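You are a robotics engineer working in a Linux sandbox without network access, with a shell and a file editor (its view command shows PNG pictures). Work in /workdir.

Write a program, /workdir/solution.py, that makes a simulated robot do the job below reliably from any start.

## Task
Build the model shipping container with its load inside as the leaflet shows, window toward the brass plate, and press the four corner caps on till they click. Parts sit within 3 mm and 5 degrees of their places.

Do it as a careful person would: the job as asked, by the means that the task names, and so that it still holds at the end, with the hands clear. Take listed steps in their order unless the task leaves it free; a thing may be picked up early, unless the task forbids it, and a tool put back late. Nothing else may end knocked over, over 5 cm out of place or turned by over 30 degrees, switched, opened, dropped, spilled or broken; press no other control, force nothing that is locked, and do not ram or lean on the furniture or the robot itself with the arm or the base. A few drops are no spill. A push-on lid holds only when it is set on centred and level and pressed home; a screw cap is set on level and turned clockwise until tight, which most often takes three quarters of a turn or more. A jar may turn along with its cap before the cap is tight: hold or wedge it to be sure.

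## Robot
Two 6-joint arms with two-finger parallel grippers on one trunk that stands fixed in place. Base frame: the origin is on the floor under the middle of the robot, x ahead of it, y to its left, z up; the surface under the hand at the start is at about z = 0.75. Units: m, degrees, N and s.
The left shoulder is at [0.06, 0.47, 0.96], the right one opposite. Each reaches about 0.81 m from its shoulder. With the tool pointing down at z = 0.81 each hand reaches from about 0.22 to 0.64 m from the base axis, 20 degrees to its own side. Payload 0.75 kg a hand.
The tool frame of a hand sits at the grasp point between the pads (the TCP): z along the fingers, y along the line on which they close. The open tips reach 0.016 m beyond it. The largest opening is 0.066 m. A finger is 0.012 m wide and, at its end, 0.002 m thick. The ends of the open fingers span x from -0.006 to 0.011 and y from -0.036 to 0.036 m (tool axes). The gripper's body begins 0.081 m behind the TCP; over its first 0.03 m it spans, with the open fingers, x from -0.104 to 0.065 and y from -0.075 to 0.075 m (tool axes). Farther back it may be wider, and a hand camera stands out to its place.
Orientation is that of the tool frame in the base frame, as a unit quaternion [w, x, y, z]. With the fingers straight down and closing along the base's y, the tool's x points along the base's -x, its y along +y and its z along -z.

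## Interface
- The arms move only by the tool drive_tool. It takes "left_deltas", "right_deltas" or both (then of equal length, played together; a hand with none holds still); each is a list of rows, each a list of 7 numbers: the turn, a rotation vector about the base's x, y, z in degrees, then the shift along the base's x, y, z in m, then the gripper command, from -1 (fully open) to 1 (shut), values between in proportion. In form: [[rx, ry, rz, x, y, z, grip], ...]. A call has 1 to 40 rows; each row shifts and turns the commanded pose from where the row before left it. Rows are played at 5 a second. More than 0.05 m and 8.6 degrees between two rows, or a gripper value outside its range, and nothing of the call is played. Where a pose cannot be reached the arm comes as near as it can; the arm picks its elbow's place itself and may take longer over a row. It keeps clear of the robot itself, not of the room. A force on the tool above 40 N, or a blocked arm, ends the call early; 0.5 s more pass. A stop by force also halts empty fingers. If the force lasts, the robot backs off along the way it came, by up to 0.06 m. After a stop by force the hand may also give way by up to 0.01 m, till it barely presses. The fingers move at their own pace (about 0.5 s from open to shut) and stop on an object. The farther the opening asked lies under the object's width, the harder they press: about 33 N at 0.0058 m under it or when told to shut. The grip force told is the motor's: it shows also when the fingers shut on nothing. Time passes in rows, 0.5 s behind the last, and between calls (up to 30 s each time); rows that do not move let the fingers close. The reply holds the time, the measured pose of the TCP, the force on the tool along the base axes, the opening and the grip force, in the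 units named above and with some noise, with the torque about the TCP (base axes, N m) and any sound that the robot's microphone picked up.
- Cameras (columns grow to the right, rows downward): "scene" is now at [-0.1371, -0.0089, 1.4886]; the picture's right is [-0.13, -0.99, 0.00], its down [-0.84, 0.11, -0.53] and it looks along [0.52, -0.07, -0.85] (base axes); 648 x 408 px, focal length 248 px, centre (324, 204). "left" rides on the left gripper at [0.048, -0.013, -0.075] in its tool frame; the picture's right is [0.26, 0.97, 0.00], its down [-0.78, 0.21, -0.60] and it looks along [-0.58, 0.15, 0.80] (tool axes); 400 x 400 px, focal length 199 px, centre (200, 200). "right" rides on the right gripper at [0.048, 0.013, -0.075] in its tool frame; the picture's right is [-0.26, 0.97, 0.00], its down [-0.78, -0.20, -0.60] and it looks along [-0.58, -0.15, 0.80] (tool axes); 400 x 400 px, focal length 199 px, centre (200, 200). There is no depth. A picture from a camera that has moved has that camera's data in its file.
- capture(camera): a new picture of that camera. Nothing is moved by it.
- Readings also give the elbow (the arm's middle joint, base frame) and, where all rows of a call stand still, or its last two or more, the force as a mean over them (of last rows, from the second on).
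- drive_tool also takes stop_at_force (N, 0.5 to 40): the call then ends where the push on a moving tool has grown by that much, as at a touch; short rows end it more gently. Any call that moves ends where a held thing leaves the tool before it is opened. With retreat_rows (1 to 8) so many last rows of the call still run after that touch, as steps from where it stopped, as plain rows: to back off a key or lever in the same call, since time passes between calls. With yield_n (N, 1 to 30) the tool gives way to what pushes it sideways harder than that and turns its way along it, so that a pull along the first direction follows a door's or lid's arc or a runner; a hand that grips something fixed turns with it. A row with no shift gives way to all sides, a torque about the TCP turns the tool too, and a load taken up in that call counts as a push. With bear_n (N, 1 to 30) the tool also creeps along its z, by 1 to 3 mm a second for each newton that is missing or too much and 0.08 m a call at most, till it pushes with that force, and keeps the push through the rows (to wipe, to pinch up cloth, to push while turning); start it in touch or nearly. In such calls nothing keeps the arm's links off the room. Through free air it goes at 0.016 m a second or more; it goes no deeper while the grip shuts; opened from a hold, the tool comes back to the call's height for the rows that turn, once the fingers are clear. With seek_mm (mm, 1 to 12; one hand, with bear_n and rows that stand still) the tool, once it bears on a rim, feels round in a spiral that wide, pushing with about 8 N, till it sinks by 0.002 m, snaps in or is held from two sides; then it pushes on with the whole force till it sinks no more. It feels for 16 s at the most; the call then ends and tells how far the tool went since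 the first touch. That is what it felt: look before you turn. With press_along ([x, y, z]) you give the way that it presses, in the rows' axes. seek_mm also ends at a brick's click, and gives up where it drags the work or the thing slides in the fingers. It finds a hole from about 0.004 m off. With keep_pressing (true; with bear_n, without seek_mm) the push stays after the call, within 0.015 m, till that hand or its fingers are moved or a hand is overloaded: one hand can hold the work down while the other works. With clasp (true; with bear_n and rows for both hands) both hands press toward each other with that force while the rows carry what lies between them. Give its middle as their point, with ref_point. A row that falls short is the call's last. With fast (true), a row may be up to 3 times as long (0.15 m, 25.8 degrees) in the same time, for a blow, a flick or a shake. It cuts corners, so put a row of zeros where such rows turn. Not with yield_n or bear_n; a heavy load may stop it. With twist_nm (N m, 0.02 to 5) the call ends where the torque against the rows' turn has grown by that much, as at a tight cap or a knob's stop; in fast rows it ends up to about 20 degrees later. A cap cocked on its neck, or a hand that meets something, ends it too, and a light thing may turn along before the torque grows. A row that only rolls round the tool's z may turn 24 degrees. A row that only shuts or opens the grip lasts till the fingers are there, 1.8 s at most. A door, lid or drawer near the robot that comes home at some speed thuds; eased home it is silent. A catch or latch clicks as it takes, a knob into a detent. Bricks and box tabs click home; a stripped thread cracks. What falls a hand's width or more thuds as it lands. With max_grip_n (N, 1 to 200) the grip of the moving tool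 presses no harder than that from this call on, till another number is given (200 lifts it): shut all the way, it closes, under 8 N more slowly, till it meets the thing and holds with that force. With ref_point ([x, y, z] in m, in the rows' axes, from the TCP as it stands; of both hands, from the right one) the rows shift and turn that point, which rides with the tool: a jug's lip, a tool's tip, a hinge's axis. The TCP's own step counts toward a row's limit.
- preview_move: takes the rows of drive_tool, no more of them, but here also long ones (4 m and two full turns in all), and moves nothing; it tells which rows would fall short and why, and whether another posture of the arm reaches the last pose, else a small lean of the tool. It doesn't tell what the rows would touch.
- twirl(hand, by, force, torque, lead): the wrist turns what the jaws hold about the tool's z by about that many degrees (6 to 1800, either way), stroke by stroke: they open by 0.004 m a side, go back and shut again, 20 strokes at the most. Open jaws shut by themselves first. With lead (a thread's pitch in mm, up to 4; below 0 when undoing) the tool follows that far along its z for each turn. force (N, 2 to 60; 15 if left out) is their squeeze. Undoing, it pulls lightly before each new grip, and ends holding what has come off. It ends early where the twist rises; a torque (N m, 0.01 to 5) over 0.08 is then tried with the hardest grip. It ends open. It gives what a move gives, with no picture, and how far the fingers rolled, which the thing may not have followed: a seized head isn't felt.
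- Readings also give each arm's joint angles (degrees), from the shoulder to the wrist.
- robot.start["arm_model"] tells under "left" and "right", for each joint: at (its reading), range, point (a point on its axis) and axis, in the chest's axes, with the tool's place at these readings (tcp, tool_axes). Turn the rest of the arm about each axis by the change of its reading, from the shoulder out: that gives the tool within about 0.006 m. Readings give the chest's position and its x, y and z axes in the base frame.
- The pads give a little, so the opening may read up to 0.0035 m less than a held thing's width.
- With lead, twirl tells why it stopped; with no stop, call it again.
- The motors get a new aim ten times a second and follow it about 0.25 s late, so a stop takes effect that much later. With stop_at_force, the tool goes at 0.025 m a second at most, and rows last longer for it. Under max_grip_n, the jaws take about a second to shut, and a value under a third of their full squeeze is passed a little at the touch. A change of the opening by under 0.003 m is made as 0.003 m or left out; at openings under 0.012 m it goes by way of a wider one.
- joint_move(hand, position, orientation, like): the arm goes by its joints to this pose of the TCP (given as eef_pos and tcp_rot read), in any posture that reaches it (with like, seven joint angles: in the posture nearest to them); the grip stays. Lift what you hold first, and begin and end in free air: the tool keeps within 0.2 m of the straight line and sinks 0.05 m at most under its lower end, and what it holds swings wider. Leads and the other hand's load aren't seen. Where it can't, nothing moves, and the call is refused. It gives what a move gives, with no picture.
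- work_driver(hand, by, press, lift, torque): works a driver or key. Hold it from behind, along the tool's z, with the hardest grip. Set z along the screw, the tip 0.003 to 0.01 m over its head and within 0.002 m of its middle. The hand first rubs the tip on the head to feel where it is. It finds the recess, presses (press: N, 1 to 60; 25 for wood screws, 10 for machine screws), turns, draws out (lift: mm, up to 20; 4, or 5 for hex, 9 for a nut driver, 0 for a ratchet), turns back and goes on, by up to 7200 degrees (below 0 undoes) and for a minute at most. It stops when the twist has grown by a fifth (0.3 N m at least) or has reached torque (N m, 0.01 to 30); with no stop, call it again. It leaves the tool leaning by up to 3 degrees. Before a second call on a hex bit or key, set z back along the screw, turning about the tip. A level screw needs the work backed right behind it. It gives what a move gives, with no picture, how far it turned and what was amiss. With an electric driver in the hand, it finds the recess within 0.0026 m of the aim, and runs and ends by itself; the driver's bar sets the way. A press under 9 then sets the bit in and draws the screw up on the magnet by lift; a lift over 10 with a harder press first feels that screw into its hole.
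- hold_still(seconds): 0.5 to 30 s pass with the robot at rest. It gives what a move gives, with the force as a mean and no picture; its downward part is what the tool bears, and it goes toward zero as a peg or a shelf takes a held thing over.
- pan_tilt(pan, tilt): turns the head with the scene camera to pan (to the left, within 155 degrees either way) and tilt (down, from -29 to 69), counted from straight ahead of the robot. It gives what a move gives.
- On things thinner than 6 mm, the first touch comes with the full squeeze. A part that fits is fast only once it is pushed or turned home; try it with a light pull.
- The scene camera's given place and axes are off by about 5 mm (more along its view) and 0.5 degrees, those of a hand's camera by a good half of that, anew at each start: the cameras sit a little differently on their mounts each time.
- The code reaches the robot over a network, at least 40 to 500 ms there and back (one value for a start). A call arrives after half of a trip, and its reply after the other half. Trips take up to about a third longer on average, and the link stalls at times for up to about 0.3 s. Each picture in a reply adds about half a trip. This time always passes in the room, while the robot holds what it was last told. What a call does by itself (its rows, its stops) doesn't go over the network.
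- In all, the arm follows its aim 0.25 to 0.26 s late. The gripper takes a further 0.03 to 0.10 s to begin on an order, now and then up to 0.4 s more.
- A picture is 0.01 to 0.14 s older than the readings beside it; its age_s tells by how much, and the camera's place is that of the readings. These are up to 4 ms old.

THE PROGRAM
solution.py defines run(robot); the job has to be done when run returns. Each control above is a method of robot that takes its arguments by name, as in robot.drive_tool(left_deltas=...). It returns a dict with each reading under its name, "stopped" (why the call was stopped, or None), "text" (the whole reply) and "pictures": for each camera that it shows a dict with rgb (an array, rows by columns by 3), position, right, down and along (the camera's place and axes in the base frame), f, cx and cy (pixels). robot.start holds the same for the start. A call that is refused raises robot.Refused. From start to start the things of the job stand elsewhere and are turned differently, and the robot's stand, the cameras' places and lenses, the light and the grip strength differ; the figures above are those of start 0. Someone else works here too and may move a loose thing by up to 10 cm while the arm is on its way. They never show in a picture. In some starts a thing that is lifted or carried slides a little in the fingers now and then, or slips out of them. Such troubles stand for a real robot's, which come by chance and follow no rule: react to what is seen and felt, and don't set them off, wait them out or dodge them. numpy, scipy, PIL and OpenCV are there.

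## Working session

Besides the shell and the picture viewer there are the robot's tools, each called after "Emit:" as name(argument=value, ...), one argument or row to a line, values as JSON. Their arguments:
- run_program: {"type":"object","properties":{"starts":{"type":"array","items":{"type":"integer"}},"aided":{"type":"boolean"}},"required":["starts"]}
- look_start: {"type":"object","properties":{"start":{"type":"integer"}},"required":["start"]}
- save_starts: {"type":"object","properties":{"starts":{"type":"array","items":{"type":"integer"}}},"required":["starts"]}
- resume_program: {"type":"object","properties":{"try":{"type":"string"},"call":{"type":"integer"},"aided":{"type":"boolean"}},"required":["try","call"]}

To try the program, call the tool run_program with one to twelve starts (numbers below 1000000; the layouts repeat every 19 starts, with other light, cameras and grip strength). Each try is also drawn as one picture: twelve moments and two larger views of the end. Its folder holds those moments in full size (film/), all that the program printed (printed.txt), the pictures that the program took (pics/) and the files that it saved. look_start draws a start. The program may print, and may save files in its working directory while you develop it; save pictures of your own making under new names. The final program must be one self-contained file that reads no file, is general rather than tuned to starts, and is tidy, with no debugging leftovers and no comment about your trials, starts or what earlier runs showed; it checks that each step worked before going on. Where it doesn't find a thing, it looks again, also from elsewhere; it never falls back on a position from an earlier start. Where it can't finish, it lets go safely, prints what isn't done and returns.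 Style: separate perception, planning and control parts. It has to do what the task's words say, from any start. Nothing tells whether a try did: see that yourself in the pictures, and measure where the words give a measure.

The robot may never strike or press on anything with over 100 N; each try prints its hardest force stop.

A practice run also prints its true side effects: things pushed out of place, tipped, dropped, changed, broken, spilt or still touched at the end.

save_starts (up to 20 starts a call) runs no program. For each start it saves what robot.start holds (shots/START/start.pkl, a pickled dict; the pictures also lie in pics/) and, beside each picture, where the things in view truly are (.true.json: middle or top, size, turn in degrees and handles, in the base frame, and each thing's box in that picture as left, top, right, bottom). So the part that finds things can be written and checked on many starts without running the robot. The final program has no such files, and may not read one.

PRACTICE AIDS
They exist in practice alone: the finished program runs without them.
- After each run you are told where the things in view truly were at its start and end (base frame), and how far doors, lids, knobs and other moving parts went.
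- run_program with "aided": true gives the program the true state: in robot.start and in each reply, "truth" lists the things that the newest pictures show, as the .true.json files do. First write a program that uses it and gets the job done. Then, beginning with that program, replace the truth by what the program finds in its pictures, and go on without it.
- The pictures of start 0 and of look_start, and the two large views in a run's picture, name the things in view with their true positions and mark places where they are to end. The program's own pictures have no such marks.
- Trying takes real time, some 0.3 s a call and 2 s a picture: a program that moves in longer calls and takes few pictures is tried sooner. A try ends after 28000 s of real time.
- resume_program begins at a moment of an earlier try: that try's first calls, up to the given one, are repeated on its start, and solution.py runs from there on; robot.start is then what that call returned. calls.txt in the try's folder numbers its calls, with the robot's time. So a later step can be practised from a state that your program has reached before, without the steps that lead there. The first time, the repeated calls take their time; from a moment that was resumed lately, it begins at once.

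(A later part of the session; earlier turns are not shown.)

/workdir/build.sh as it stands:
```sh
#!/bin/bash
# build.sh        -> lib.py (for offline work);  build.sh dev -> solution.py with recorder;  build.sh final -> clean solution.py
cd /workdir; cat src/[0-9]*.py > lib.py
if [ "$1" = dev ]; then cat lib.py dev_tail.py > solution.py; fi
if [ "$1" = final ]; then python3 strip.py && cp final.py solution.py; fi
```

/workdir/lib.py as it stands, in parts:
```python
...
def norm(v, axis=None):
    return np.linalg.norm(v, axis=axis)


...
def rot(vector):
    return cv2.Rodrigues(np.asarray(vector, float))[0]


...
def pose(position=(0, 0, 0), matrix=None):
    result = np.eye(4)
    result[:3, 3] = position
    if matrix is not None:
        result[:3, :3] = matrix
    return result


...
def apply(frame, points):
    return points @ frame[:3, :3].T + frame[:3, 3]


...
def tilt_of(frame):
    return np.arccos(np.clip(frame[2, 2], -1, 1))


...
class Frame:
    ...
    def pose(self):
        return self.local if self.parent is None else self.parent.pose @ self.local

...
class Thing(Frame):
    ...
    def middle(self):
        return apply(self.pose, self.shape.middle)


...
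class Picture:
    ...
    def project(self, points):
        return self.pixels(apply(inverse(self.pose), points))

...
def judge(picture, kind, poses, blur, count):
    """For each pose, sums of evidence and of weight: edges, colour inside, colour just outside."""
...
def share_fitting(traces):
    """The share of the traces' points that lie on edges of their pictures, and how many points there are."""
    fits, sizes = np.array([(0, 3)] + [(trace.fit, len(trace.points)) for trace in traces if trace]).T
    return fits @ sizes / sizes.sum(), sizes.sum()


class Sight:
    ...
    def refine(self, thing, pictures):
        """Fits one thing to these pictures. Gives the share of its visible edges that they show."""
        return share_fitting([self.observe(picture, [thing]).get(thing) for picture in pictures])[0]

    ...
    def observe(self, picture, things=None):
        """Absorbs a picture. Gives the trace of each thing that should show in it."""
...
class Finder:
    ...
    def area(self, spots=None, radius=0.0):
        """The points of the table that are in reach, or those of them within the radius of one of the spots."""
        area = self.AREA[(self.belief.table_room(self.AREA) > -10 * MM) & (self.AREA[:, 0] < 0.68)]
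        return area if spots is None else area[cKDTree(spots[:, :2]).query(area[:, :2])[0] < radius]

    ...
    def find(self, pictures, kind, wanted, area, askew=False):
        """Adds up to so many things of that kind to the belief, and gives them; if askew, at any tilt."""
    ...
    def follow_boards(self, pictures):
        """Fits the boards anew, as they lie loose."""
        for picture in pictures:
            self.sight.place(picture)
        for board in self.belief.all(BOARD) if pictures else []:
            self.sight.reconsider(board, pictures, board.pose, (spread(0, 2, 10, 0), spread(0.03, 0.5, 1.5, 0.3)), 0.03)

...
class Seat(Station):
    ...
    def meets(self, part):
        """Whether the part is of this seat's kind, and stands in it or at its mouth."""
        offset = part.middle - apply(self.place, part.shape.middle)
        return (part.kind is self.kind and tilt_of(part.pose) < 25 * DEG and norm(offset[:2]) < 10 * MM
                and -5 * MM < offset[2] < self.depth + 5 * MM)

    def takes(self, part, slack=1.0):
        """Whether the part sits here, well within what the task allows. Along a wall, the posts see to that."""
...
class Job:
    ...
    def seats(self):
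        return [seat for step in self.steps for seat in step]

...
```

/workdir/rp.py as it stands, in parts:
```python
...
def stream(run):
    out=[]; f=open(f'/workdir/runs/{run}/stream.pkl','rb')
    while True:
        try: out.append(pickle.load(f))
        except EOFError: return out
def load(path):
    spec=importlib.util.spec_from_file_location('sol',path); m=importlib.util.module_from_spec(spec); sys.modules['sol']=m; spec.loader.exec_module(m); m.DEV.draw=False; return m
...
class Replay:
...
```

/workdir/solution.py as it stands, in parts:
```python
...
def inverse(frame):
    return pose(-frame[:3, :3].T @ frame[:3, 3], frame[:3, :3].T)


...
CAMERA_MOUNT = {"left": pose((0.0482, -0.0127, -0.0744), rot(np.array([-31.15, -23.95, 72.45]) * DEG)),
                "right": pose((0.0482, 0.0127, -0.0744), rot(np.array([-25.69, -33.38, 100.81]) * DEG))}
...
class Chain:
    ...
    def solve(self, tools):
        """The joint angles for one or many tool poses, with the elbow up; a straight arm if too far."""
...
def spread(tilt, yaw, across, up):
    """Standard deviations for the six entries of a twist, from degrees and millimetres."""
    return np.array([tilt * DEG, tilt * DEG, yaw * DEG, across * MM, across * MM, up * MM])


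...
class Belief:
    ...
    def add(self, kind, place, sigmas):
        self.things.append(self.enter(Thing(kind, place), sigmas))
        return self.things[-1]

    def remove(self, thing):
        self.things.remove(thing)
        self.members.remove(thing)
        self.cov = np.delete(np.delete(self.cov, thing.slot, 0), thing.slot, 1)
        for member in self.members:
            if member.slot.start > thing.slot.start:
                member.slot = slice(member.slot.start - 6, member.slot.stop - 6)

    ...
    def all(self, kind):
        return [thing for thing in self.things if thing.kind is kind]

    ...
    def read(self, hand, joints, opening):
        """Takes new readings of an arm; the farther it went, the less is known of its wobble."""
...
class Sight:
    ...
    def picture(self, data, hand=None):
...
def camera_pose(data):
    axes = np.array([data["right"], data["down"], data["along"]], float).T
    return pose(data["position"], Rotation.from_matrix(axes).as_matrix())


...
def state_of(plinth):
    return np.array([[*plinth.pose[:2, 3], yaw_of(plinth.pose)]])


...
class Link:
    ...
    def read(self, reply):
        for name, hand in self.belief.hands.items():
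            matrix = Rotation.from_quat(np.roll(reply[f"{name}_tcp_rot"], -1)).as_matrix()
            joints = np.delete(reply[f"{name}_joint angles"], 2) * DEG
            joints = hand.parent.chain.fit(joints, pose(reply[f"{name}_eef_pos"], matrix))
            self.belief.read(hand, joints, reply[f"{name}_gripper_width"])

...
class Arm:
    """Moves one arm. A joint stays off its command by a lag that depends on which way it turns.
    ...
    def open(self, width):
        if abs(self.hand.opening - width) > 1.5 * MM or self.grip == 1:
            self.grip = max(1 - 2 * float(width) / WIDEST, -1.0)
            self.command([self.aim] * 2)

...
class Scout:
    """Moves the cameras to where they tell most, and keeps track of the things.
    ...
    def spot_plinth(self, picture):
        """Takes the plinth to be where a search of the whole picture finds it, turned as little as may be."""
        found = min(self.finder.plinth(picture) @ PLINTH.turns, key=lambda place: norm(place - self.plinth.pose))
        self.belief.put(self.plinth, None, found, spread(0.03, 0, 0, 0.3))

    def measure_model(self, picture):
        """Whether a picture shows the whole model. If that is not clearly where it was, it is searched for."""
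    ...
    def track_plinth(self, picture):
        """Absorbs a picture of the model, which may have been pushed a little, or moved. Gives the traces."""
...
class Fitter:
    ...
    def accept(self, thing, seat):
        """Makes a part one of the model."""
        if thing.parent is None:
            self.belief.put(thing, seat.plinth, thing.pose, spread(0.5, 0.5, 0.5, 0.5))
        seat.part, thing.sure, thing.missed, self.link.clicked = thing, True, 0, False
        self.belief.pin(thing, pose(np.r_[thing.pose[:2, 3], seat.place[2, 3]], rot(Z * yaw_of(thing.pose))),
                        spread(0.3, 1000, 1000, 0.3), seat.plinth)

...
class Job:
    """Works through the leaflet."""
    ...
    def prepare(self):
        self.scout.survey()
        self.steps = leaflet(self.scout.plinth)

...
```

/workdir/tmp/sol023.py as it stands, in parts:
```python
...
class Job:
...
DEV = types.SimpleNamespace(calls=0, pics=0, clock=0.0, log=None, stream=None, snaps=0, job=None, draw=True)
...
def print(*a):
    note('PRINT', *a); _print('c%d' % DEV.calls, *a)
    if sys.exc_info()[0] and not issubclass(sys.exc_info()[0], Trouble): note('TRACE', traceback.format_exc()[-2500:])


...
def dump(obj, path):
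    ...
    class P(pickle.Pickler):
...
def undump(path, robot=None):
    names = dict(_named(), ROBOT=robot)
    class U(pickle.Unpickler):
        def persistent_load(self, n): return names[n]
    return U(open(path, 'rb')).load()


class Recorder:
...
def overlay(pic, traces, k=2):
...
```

View /workdir/tmp/a.png

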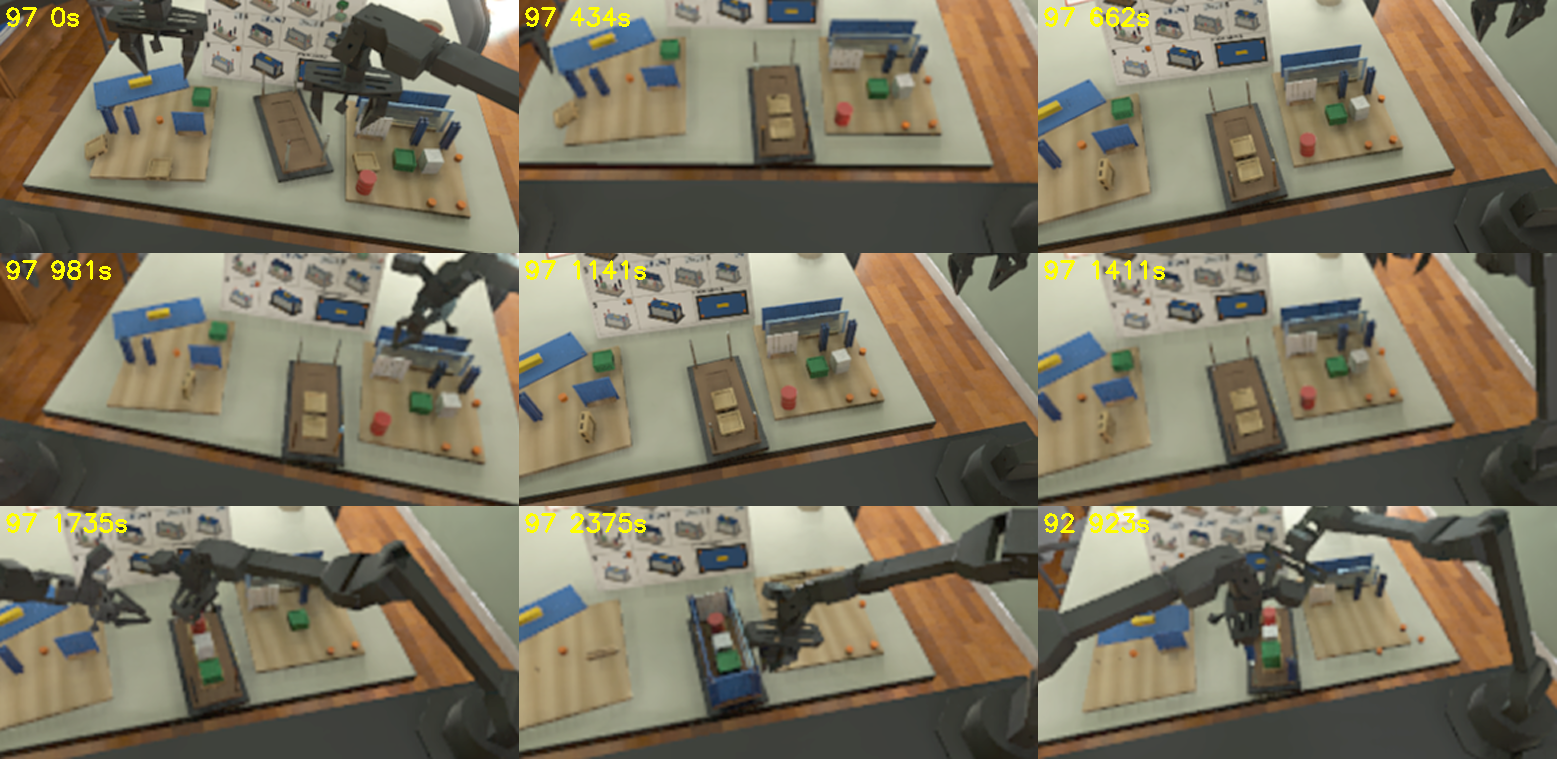

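```bash
cd /workdir && sed -n '255,350p' runs/024_start97/calls.txt | awk '{printf "%s:%s:%s ", $1,$2,substr($4,1,3)} END{print ""}'; ls runs/024_start97/pics/*.png | sed 's/.*\///; s/.png//' | awk -F_ '$1>255 && $1<600' | sort -n | tr '\n' ' '
```

```text
255:587.9:cap 256:589.0:dri 257:597.7:dri 258:598.5:dri 259:598.6:cap 260:599.8:dri 261:605.2:dri 262:605.3:cap 263:606.4:dri 264:614.3:dri 265:614.4:cap 266:617.1:dri 267:620.4:dri 268:620.5:cap 269:621.6:dri 270:626.0:dri 271:626.1:cap 272:627.2:dri 273:630.1:dri 274:630.2:cap 275:632.3:dri 276:637.0:dri 277:637.1:cap 278:638.2:dri 279:645.7:dri 280:645.8:cap 281:647.0:dri 282:653.1:dri 283:653.2:cap 284:660.3:dri 285:661.5:pan 286:661.6:cap 287:663.1:dri 288:667.4:dri 289:667.5:cap 290:674.5:dri 291:674.6:cap 292:678.0:dri 293:678.1:cap 294:682.1:dri 295:682.2:cap 296:688.9:dri 297:689.0:cap 298:695.8:dri 299:695.9:cap 300:702.8:dri 301:702.9:cap 302:708.7:dri 303:709.7:dri 304:713.0:dri 305:713.1:cap 306:714.2:dri 307:717.8:dri 308:717.9:cap 309:719.6:dri 310:723.7:dri 311:723.8:cap 312:724.9:dri 313:730.4:dri 314:730.5:cap 315:731.6:dri 316:737.2:dri 317:737.3:cap 318:739.7:dri 319:746.2:dri 320:746.2:cap 321:747.4:dri 322:753.7:dri 323:753.8:cap 324:755.0:dri 325:763.7:dri 326:765.5:dri 327:765.6:cap 328:768.2:dri 329:772.0:dri 330:772.1:cap 331:773.3:dri 332:778.8:dri 333:778.9:cap 334:787.6:dri 335:791.6:dri 336:791.7:cap 337:796.7:dri 338:797.7:dri 339:804.4:dri 340:804.5:cap 341:805.6:dri 342:811.9:dri 343:812.0:cap 344:813.2:dri 345:820.9:dri 346:821.0:cap 347:830.2:dri 348:831.5:pan 349:831.6:cap 350:833.0:dri 
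259_left 261_left 263_left 265_left 267_left 270_left 272_left 276_left 286_left 287_right 295_left 300_left 303_left 306_left 309_left 312_left 316_left 319_left 322_left 325_left 328_scene 331_right 333_right 335_right 337_right 339_right 341_right 344_right 348_left 351_left 354_left 357_left 360_left 364_left 367_left 371_left 374_left 377_left 381_right 385_left 388_left 391_left 395_scene 398_left 401_left 404_left 407_left 411_left 415_right 417_right 419_right 421_right 423_right 427_left 430_left 433_left 437_left 440_left 443_left 446_left 449_left 452_left 455_left 459_right 462_scene 464_right 466_right 470_left 473_left 476_left 479_right 481_right 486_left 489_left 492_left 495_left 498_left 501_left 504_left 509_left 512_left 515_left 518_right 520_right 522_right 524_right 527_scene 529_right 531_right 533_right 535_right 537_right 539_right 541_right 543_right 545_right 547_right 550_right 552_right 556_left 559_left 562_left 565_right 567_right 569_right 571_right 574_right 576_right 580_left 583_left 586_left 589_left 592_left 596_left 599_right 
```

```bash
cd /workdir && python3 - <<'E'
import cv2,numpy as np
n='371_left 374_left 377_left 381_right 385_left 388_left 391_left 459_right'.split()
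t=[]
for x in n:
    im=cv2.imread(f'runs/024_start97/pics/{x}.png'); cv2.putText(im,x,(5,390),0,.7,(0,255,255),2); t.append(im)
cv2.imwrite('tmp/a.png',np.vstack([np.hstack(t[:4]),np.hstack(t[4:])]))
E
```

```text
(no output)
```

View /workdir/tmp/a.png

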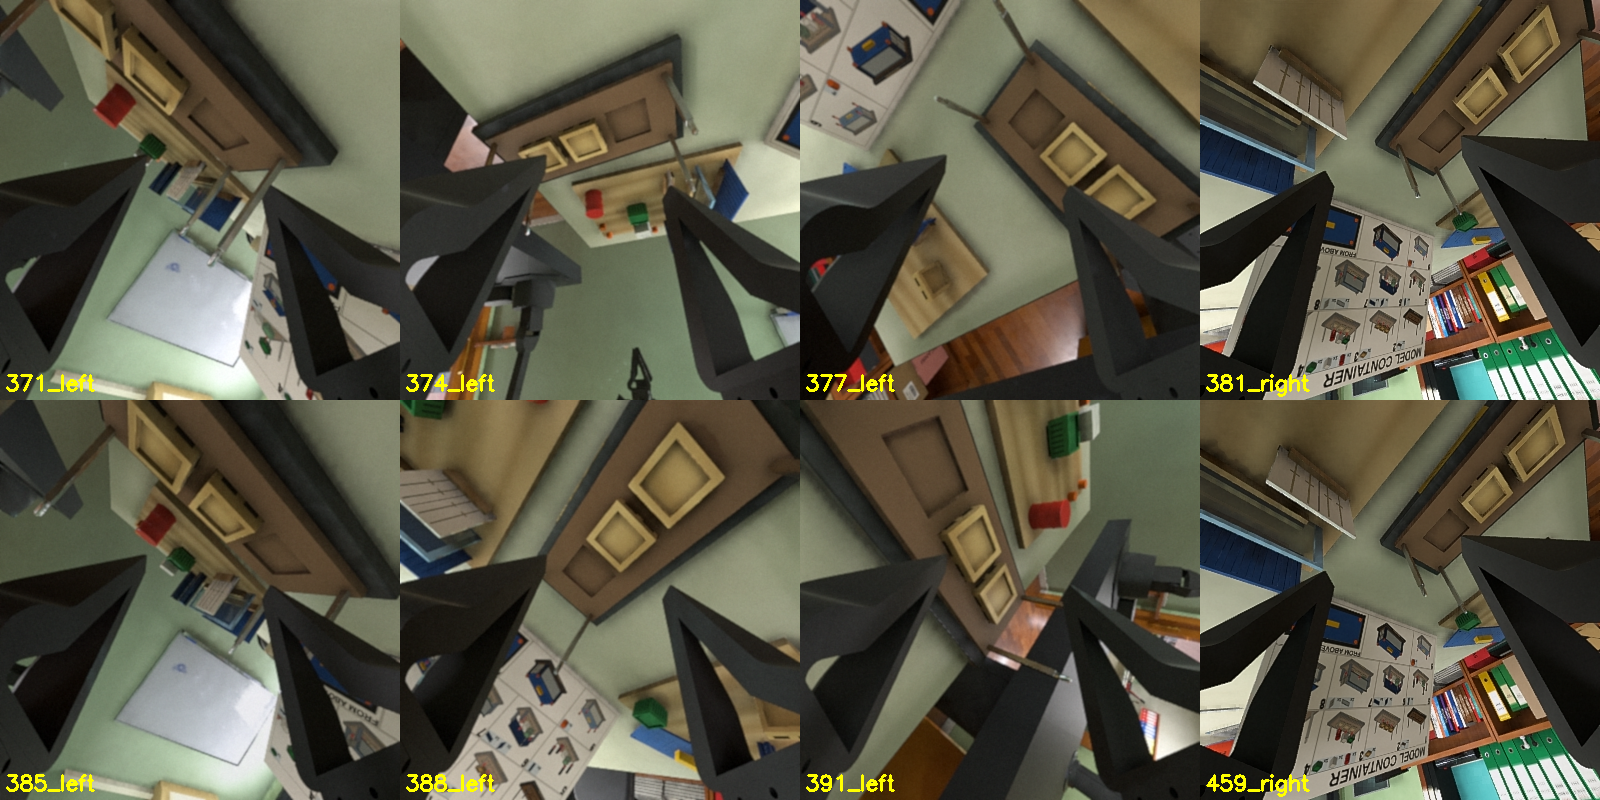

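```bash
cd /workdir; cat runs/024_start97/pics/371_left.json; echo; ls runs/024_start97/pics/*.png | sed 's/.*\///; s/.png//' | sort -n | awk -F_ '$1<260 || ($1>=600 && $1<720) {printf "%s%s ",$1,substr($2,1,1)}'; echo; cat rp.py; cat tmp/k16.py
```

```text
{"position": [0.4079, 0.1599, 0.8522], "right": [0.7396, 0.4115, -0.5326], "down": [0.5376, 0.1151, 0.8354], "along": [0.4051, -0.9041, -0.136], "f": 199.0, "cx": 200.0, "cy": 200.0, "age_s": 0.031}
000l 000r 000s 004s 007l 009l 012l 014l 017l 019l 022l 024l 027l 030l 032l 036r 039r 041r 044r 046r 049r 051r 054r 056r 059r 062r 066r 087r 092l 105l 109l 124l 129l 138l 139r 145l 146r 148l 149r 162l 163r 171l 172r 183l 184r 190l 191r 197l 198r 205r 214r 215l 217r 218l 220r 221l 227r 228l 234l 236l 239l 244l 259l 602r 604r 608l 611l 614l 617l 620l 624l 627r 629r 632r 636l 639l 642l 645l 648l 651l 654l 657l 660l 663l 667l 670l 672l 680l 681r 684l 685r 692l 693r 696l 705l 706r 715l 716r 718l 719r 
"""replay a recorded run through the solution.py that made it (or another file)"""
import os; os.environ['OMP_NUM_THREADS']='1'
import pickle, sys, numpy as np, cv2, importlib.util
np.set_printoptions(suppress=True,linewidth=220,precision=2)
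def stream(run):
    out=[]; f=open(f'/workdir/runs/{run}/stream.pkl','rb')
    while True:
        try: out.append(pickle.load(f))
        except EOFError: return out
def load(path):
    spec=importlib.util.spec_from_file_location('sol',path); m=importlib.util.module_from_spec(spec); sys.modules['sol']=m; spec.loader.exec_module(m); m.DEV.draw=False; return m
class Done(BaseException): pass
def pic(p): return dict(p,rgb=cv2.imdecode(p['rgb'],-1))
class Replay:
    class Refused(Exception): pass
    def __init__(self,S,m,until=10**9): self.S={s[0]:s for s in S}; self.m=m; self.start=S[0][3]; self.until=until
    def __getattr__(self,control):
        def call(**kw):
            n=self.m.DEV.calls
            if n>self.until or n not in self.S: raise Done()
            _,c,k,r,t=self.S[n]
            if c!=control: print('diverged at',n,c,control); raise Done()
            return dict(r,pictures={a:pic(p) for a,p in r['pictures'].items()})
        return call
def play(run,m,snap=None,until=10**9,log=None):
    S=stream(run); robot=m.Recorder(Replay(S,m,until)); m.DEV.log=log; m.snapshot=lambda job:None
    try:
        if snap:
            job,m.DEV.calls,m.DEV.pics,m.RANDOM.bit_generator.state=m.undump(f'/workdir/runs/{run}/snap/{snap:04d}.pkl',robot); m.DEV.job=job
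        else:
            job=m.DEV.job=m.Job(robot); job.prepare()
        job.build()
    except Done: pass
    return job
import sys; sys.path.insert(0,'/workdir')
from rp import *
import glob,time
m=load('/workdir/solution.py')
for f in sorted(sum([glob.glob('tmp/ins/*'+a+'*') for a in sys.argv[1:]],[])):
    job,pictures,kind,area=m.undump(f); b=job.belief; t0=time.time(); area=area[area[:,0]<0.68]
    found=job.scout.finder.find(pictures,kind,1,area,True)
    print(f[8:-4],len(pictures),area.mean(0)[:2],[(round(x.worth,2),(x.middle*1e3).round(1).tolist(),round(np.degrees(m.tilt_of(x.pose)),1)) for x in found],'%.0fs'%(time.time()-t0),flush=True)
import resource; print('peak MB', resource.getrusage(resource.RUSAGE_SELF).ru_maxrss/1024)
```

```bash
cd /workdir && ./build.sh dev && cat > tmp/r97.py <<'E'
import sys; sys.path.insert(0,'/workdir')
from rp import *
import glob,json
m=load('/workdir/solution.py'); D='/workdir/runs/024_start97/pics/'
F={int(os.path.basename(f).split('_')[0]):f for f in glob.glob(D+'*.png')}
def data(n): return dict(json.load(open(F[n][:-3]+'json')),rgb=cv2.imread(F[n])[...,::-1].copy())
def shot(job,n,opening=0.066):
    d=data(n); name=F[n].split('_')[-1][:-4]; b=job.belief
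    for h,a in job.arms.items():
        if h.name!=name: b.read(h,a.home,0.066)
    if name=='scene': return job.scout.sight.picture(d)
    h=b.hands[name]; b.read(h,h.parent.chain.solve(m.camera_pose(d)@m.inverse(m.CAMERA_MOUNT[name])),opening)
    return job.scout.sight.picture(d,h)
if __name__=='__main__':
    S=stream('023_start78'); job=m.Job(m.Recorder(Replay(S,m))); s=job.scout; m.DEV.log=sys.stdout
    q=[7,9,12,14,17,19,22,24,27,30,32,36,39,41,44,46,49,51,54,56,59,62]
    m.Scout.view=lambda self,*a,**k: shot(job,q.pop(0)); m.Scout.overview=lambda self: shot(job,4)
    m.Scout.refind=m.Scout.search=lambda *a: None; m.Arm.jump=lambda *a: None
    nt=m.note; m.note=lambda *a: None if a[0]=='  saw' else nt(*a)
    job.prepare(); b=job.belief
    for p in b.all(m.PALLET): b.remove(p)
    s.spot_plinth(shot(job,328)); print(s.measure_model(shot(job,259)), m.state_of(s.plinth))
    s.finder.seats=job.steps[0]
    for seat in job.steps[0][:2]:
        t=b.add(m.PALLET,seat.place,m.spread(.5,.5,.5,.5)); job.fitter.accept(t,seat)
    print({t.kind.name:round(tr.fit,2) for t,tr in s.track_plinth(shot(job,377)).items()})
    m.dump(job,'/workdir/tmp/j97.pkl')
E
time python3 tmp/r97.py | cut -c1-150
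```

```text
c0 p0 t0  plinth [ 0.4   0.5   0.03 21.14] [ 0.39  0.5   0.03 21.08] [ 0.29  0.56 -0.23 89.42] [ 0.4   0.5   0.03 20.91]
c0 p0 t0  calibration [0.83 0.85 0.89 0.87 0.9 ]
c0 p0 t0  calibration [0.96 0.92 0.96 0.98 0.96]
c0 p0 t0  brass -4.745
c0 p0 t0  found board 0.785 0.574 [0.454 0.343 0.756] 0.011
c0 p0 t0  found board 0.795 0.660 [ 0.475 -0.245  0.756] 0.008
c0 p0 t0  found roof 1.053 0.918 [0.583 0.44  0.774] 0.111
c0 p0 t0  found long wall 0.862 0.876 [ 0.612 -0.243  0.796] 0.272
c0 p0 t0  found window 0.762 0.937 [ 0.561 -0.244  0.796] 0.132
c0 p0 t0  found short wall 1.019 0.777 [0.445 0.26  0.796] 0.828
c0 p0 t0  found bin 1.061 0.794 [0.555 0.261 0.779] 0.087
c0 p0 t0  found bin 0.889 0.901 [ 0.441 -0.241  0.778] 0.055
c0 p0 t0  found drum 1.032 0.914 [ 0.361 -0.154  0.786] 0.071
c0 p0 t0  found post 0.887 0.802 [0.43 0.39 0.8 ] 0.159
c0 p0 t0  found post 0.755 0.877 [ 0.51 -0.34  0.8 ] 0.043
c0 p0 t0  found post 0.832 0.817 [0.42 0.45 0.8 ] 0.186
c0 p0 t0  found post 0.715 0.917 [ 0.51 -0.27  0.8 ] 0.082
c0 p0 t0  found door 0.833 0.694 [ 0.509 -0.169  0.796] 2.738
c0 p0 t0  found marble block 0.972 0.960 [ 0.445 -0.3    0.785] 0.083
c0 p0 t0  found cap 0.943 0.947 [ 0.346 -0.295  0.769] 0.007
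c0 p0 t0  found cap 0.936 0.938 [0.469 0.347 0.769] 0.011
c0 p0 t0  found cap 0.919 0.936 [ 0.478 -0.372  0.769] 0.016
c0 p0 t0  found cap 0.877 0.937 [ 0.351 -0.356  0.769] 0.024
c0 p0 t0  found pallet 0.994 0.950 [ 0.427 -0.159  0.77 ] 0.041
c0 p0 t0  found pallet 1.017 0.854 [0.329 0.298 0.77 ] 0.014
c0 p0 t0  found pallet 0.920 0.770 [0.36  0.465 0.769] 20.373
c0 p0 t0  calib left [-1.25  0.07 -0.34  1.33  2.35  1.49] [-0.25 -0.3  -1.31] mount [ 0.08 -0.18 -0.08 -3.54 -4.76 -2.89] sd [0.036 0.205 0.276 0.375
c0 p0 t0  calib right [ 1.12  0.26 -0.45 -1.19 -1.34  1.47] [-0.93  0.21  0.5 ] mount [0.05 0.17 0.13 2.4  0.89 4.57] sd [0.032 0.207 0.277 0.318 0.20
c0 p0 t0  plinth [ 0.37  0.4  -0.01  5.56] [ 0.37  0.4  -0.    5.61] [ 0.38  0.39 -0.01  5.71] [ 0.28  0.57 -0.24 90.41]
True [[ 0.39 -0.01  0.11]]
{'plinth': np.float64(0.91), 'board': np.float64(1.0), 'pallet': np.float32(0.98)}
real	0m24.093s
user	0m23.695s
sys	0m0.246s
```

```bash
cd /workdir && python3 - <<'E'
import cv2,numpy as np,glob,os
F={int(os.path.basename(f).split('_')[0]):f for f in glob.glob('runs/024_start97/pics/*.png')}
ns=[n for n in sorted(F) if 259<=n<=367 and 'scene' not in F[n]]
t=[]
for n in ns:
    im=cv2.resize(cv2.imread(F[n]),(220,220),interpolation=cv2.INTER_AREA); cv2.putText(im,str(n),(5,212),0,.6,(0,255,255),2); t.append(im)
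t+=[0*t[0]]*(-len(t)%7)
cv2.imwrite('tmp/a.png',np.vstack([np.hstack(t[i:i+7]) for i in range(0,len(t),7)]))
E
```

```text
(no output)
```

View /workdir/tmp/a.png

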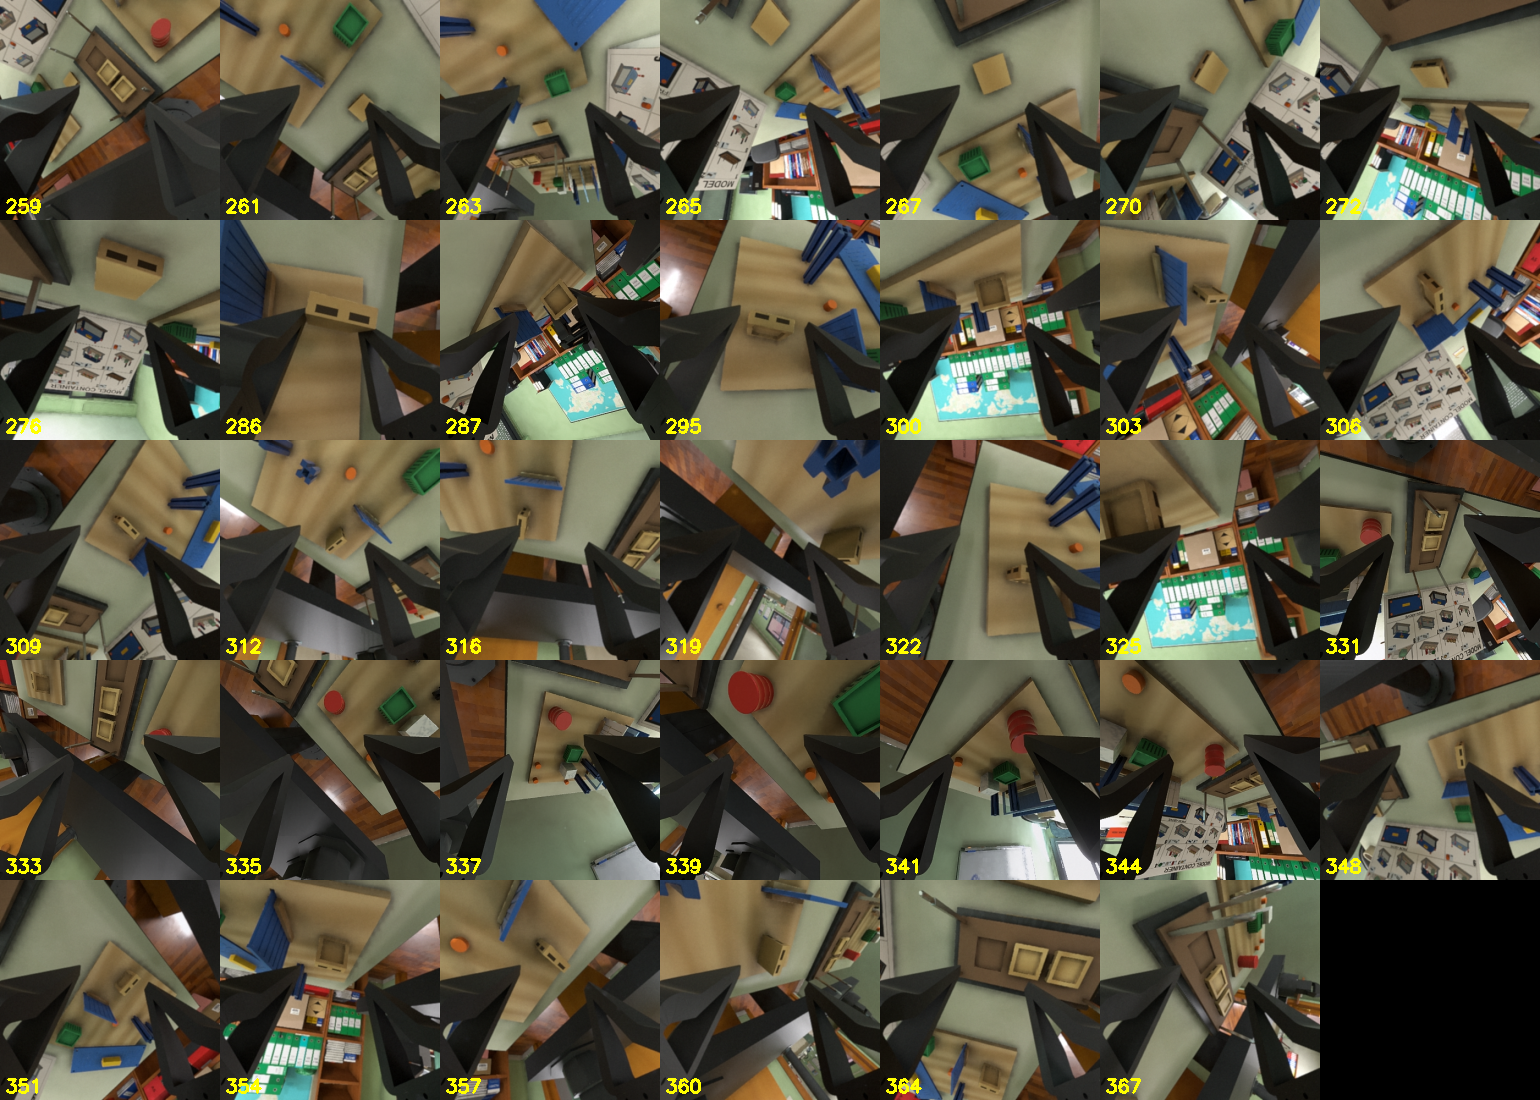

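```bash
cd /workdir && cat > tmp/r97b.py <<'E'
import sys; sys.path.insert(0,'/workdir/tmp'); sys.path.insert(0,'/workdir')
from r97 import *
for ns,mid in [((267,270,272),(.47,.14)),((300,303,306),(.37,.27)),((319,322,325),(.37,.27)),((354,357,360),(.37,.27)),((371,374,377),(.455,-.005)),((385,388,391),(.455,-.005)),((339,341,344),(.34,-.2))]:
    job=m.undump('/workdir/tmp/j97.pkl'); s=job.scout; P=[]
    for n in ns: P.append(shot(job,n)); s.sight.observe(P[-1])
    s.finder.follow_boards(P); k=m.PALLET
    f=s.finder.find(P,k,1,s.finder.area(np.array([[*mid,.77]]),.11),True)
    for x in f:
        sums=sum(m.judge(p,k,x.pose[None],1.6,200) for p in P); e,i,o=(sums[::2]/100/(sums[1::2]+[[.4],[.6],[.2]]))[:,0]
        print(ns,'worth %.2f edges %.2f inside %.2f outside %.2f'%(x.worth,e,i,o),(x.middle*1e3).round(),round(np.degrees(m.tilt_of(x.pose))),[s.finder.seats[2].meets(x),s.finder.seats[2].takes(x)],[round(float(s.sight.refine(x,[p])),2) for p in P],flush=True)
        if ns[0]==300:
            p=shot(job,295,0.064); print('  confirm',m.share_fitting([s.sight.observe(p).get(x)]))
    if not f: print(ns,'none')
E
time python3 tmp/r97b.py; ls tmp/ins | tr '\n' ' '
```

```text
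(267, 270, 272) worth 1.86 edges 0.53 inside 0.90 outside 0.23 [476. 121. 758.] 180 [np.False_, np.False_] [0.96, 0.84, 0.74]
(300, 303, 306) worth 1.30 edges 0.46 inside 0.72 outside 0.67 [365. 274. 787.] 90 [np.False_, np.False_] [0.88, 0.4, 0.44]
  confirm (np.float64(0.5092979300022126), np.float64(150.0))
(319, 322, 325) worth 1.29 edges 0.43 inside 0.72 outside 0.49 [407. 277. 787.] 90 [np.False_, np.False_] [0.38, 0.0, 0.94]
(354, 357, 360) worth 1.71 edges 0.50 inside 0.55 outside 0.69 [452.  -5. 787.] 17 [np.False_, np.False_] [0.0, 0.0, 0.67]
(371, 374, 377) worth 1.49 edges 0.50 inside 0.88 outside 0.60 [390. -14. 788.] 173 [np.False_, np.False_] [0.63, 0.32, 0.59]
(385, 388, 391) worth 1.25 edges 0.32 inside 0.86 outside 0.70 [ 444. -111.  773.] 146 [np.False_, np.False_] [0.31, 0.15, 0.54]
(339, 341, 344) none
021_52_0137_pal.pkl 021_52_0537_doo.pkl 021_52_0661_cap.pkl 021_52_0680_cap.pkl 021_52_0686_cap.pkl 021_52_0692_cap.pkl 021_53_0253_bin.pkl 021_53_0665_cap.pkl 021_53_0671_cap.pkl 021_53_0702_cap.pkl 021_53_1010_cap.pkl 021_54_0062_cap.pkl 021_54_0104_cap.pkl 021_54_0124_cap.pkl 021_54_0144_cap.pkl 021_54_0448_pos.pkl 021_54_0502_pos.pkl 021_54_0805_cap.pkl 021_54_0814_cap.pkl 021_54_0826_cap.pkl 021_54_0844_cap.pkl 021_54_0860_cap.pkl 021_54_0872_cap.pkl 021_56_0291_dru.pkl 021_56_0735_cap.pkl 021_57_0129_pal.pkl 021_57_0135_pal.pkl 021_57_0186_pal.pkl 021_57_0796_cap.pkl 021_58_0168_pal.pkl 021_59_0142_pal.pkl 021_59_0368_pos.pkl 021_60_0935_cap.pkl 021_61_0218_dru.pkl 021_62_0145_pal.pkl 021_62_0232_dru.pkl 021_62_0726_cap.pkl 022_64_0157_pal.pkl 022_64_0168_pal.pkl 022_64_0174_pal.pkl 022_64_0180_pal.pkl 022_64_0187_pal.pkl 022_65_0515_lon.pkl 022_65_0522_lon.pkl 022_65_0526_lon.pkl 022_65_0531_lon.pkl 022_65_0538_lon.pkl 022_65_0545_lon.pkl 022_65_0551_lon.pkl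 022_65_0646_lon.pkl 022_65_0704_lon.pkl 022_65_0706_lon.pkl 022_65_0712_lon.pkl 022_65_0720_lon.pkl 
real	0m10.511s
user	0m10.312s
sys	0m0.125s
```

```bash
cd /workdir && cat > tmp/r97c.py <<'E'
import sys; sys.path.insert(0,'/workdir/tmp'); sys.path.insert(0,'/workdir')
from r97 import *
job=m.undump('/workdir/tmp/j97.pkl'); s=job.scout; P=[]
for n in (300,303,306): P.append(shot(job,n)); s.sight.observe(P[-1])
x=s.finder.find(P,m.PALLET,1,s.finder.area(np.array([[.37,.27,.77]]),.11),True)[0]
t=[];u=[]
for n in (295,300,303,306,354,360):
    p=shot(job,n); tr=s.sight.observe(p).get(x); c=p.project(x.middle[None])[0]; r=1.25*p.focal*.035/np.linalg.norm(x.middle-p.pose[:3,3])
    for lst,im in ((t,m.overlay(p,[],4)),(u,m.overlay(p,[tr],4))):
        lst.append(cv2.resize(cv2.getRectSubPix(im,(int(8*r),int(8*r)),tuple(map(float,4*c))),(250,250))[...,::-1])
cv2.imwrite('tmp/a.png',np.vstack([np.hstack(t),np.hstack(u)]))
E
python3 tmp/r97c.py
```

```text
(no output)
```

View /workdir/tmp/a.png

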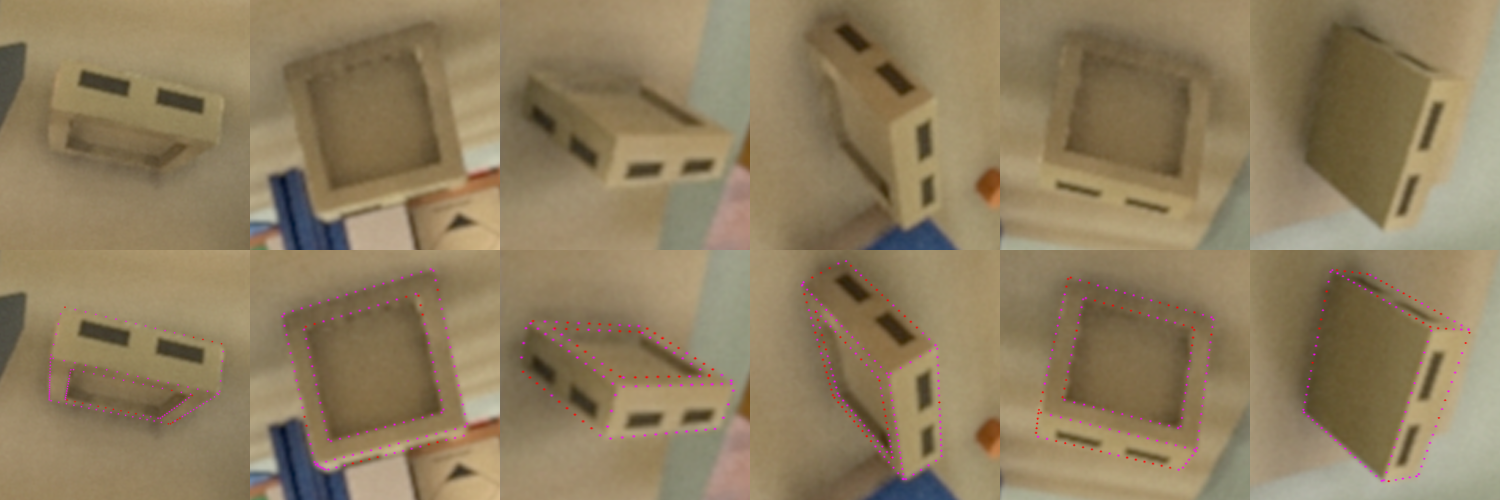

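```bash
cd /workdir && cat > tmp/r97d.py <<'E'
import sys; sys.path.insert(0,'/workdir/tmp'); sys.path.insert(0,'/workdir')
from r97 import *
out=[];acc=[]
for ns,mid,more in (((267,270,272),(.47,.14),(276,)),((300,303,306),(.37,.27),(295,))):
    job=m.undump('/workdir/tmp/j97.pkl'); s=job.scout; P=[]
    for n in ns: P.append(shot(job,n)); s.sight.observe(P[-1])
    x=s.finder.find(P,m.PALLET,1,s.finder.area(np.array([[*mid,.77]]),.11),True)[0]
    for n in ns+more:
        p=shot(job,n); s.sight.observe(p); eye=m.apply(m.inverse(x.pose),p.pose[:3,3])
        for q in range(4):
            R=m.rot(m.Z*q*np.pi/2)
            if (R[:,1]@eye-.025)/np.linalg.norm(eye)>.45:
                g=np.mgrid[20:-4:-.1,-30:30:.1]; pts=np.stack([g[1],0*g[0]+24.9,g[0]],-1)*1e-3@R.T
                im=cv2.remap(p.rgb,np.float32(p.project(m.apply(x.pose,pts))),None,cv2.INTER_CUBIC)
                r=im[...,0].astype(float); face=np.median(r[50:80,100:500]); inner=np.zeros(r.shape,bool); inner[45:195,60:540]=1
                dark=np.percentile(r[inner],4); mask=np.uint8((r<(face+dark)/2)&inner); k,l,st,_=cv2.connectedComponentsWithStats(mask)
                res=[]
                for i in range(1,k):
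                    if st[i,4]>2000:
                        yy,xx=np.nonzero(l==i); res.append('x %.1f w %.1f z %.1f h %.1f'%(xx.mean()/10-30,xx.std()*12**.5/10,20-yy.mean()/10,yy.std()*12**.5/10))
                print(n,q,'d %.0f'%(1e3*np.linalg.norm(eye)),res)
E
python3 tmp/r97d.py
```

```text
270 3 d 183 ['x 11.7 w 13.8 z 5.6 h 4.1', 'x -11.5 w 13.5 z 5.4 h 4.1']
272 2 d 185 ['x -11.3 w 14.3 z 5.5 h 4.8', 'x 11.6 w 14.3 z 5.5 h 4.6']
276 3 d 111 ['x 11.3 w 14.6 z 5.3 h 5.1', 'x -11.8 w 14.6 z 5.2 h 5.1']
303 0 d 223 ['x 12.8 w 15.7 z 5.3 h 5.8', 'x -10.7 w 13.1 z 5.4 h 4.4']
303 1 d 223 ['x 11.3 w 13.2 z 4.6 h 4.5', 'x -11.7 w 13.1 z 3.3 h 4.5']
306 1 d 191 ['x 12.2 w 13.6 z 5.0 h 4.5', 'x -11.0 w 13.9 z 3.6 h 4.7']
306 2 d 191 ['x -12.2 w 15.6 z 3.0 h 4.9', 'x 11.3 w 14.3 z 2.9 h 4.6']
295 1 d 141 ['x 11.8 w 14.4 z 5.3 h 5.0', 'x -11.1 w 14.3 z 3.9 h 5.0']
```

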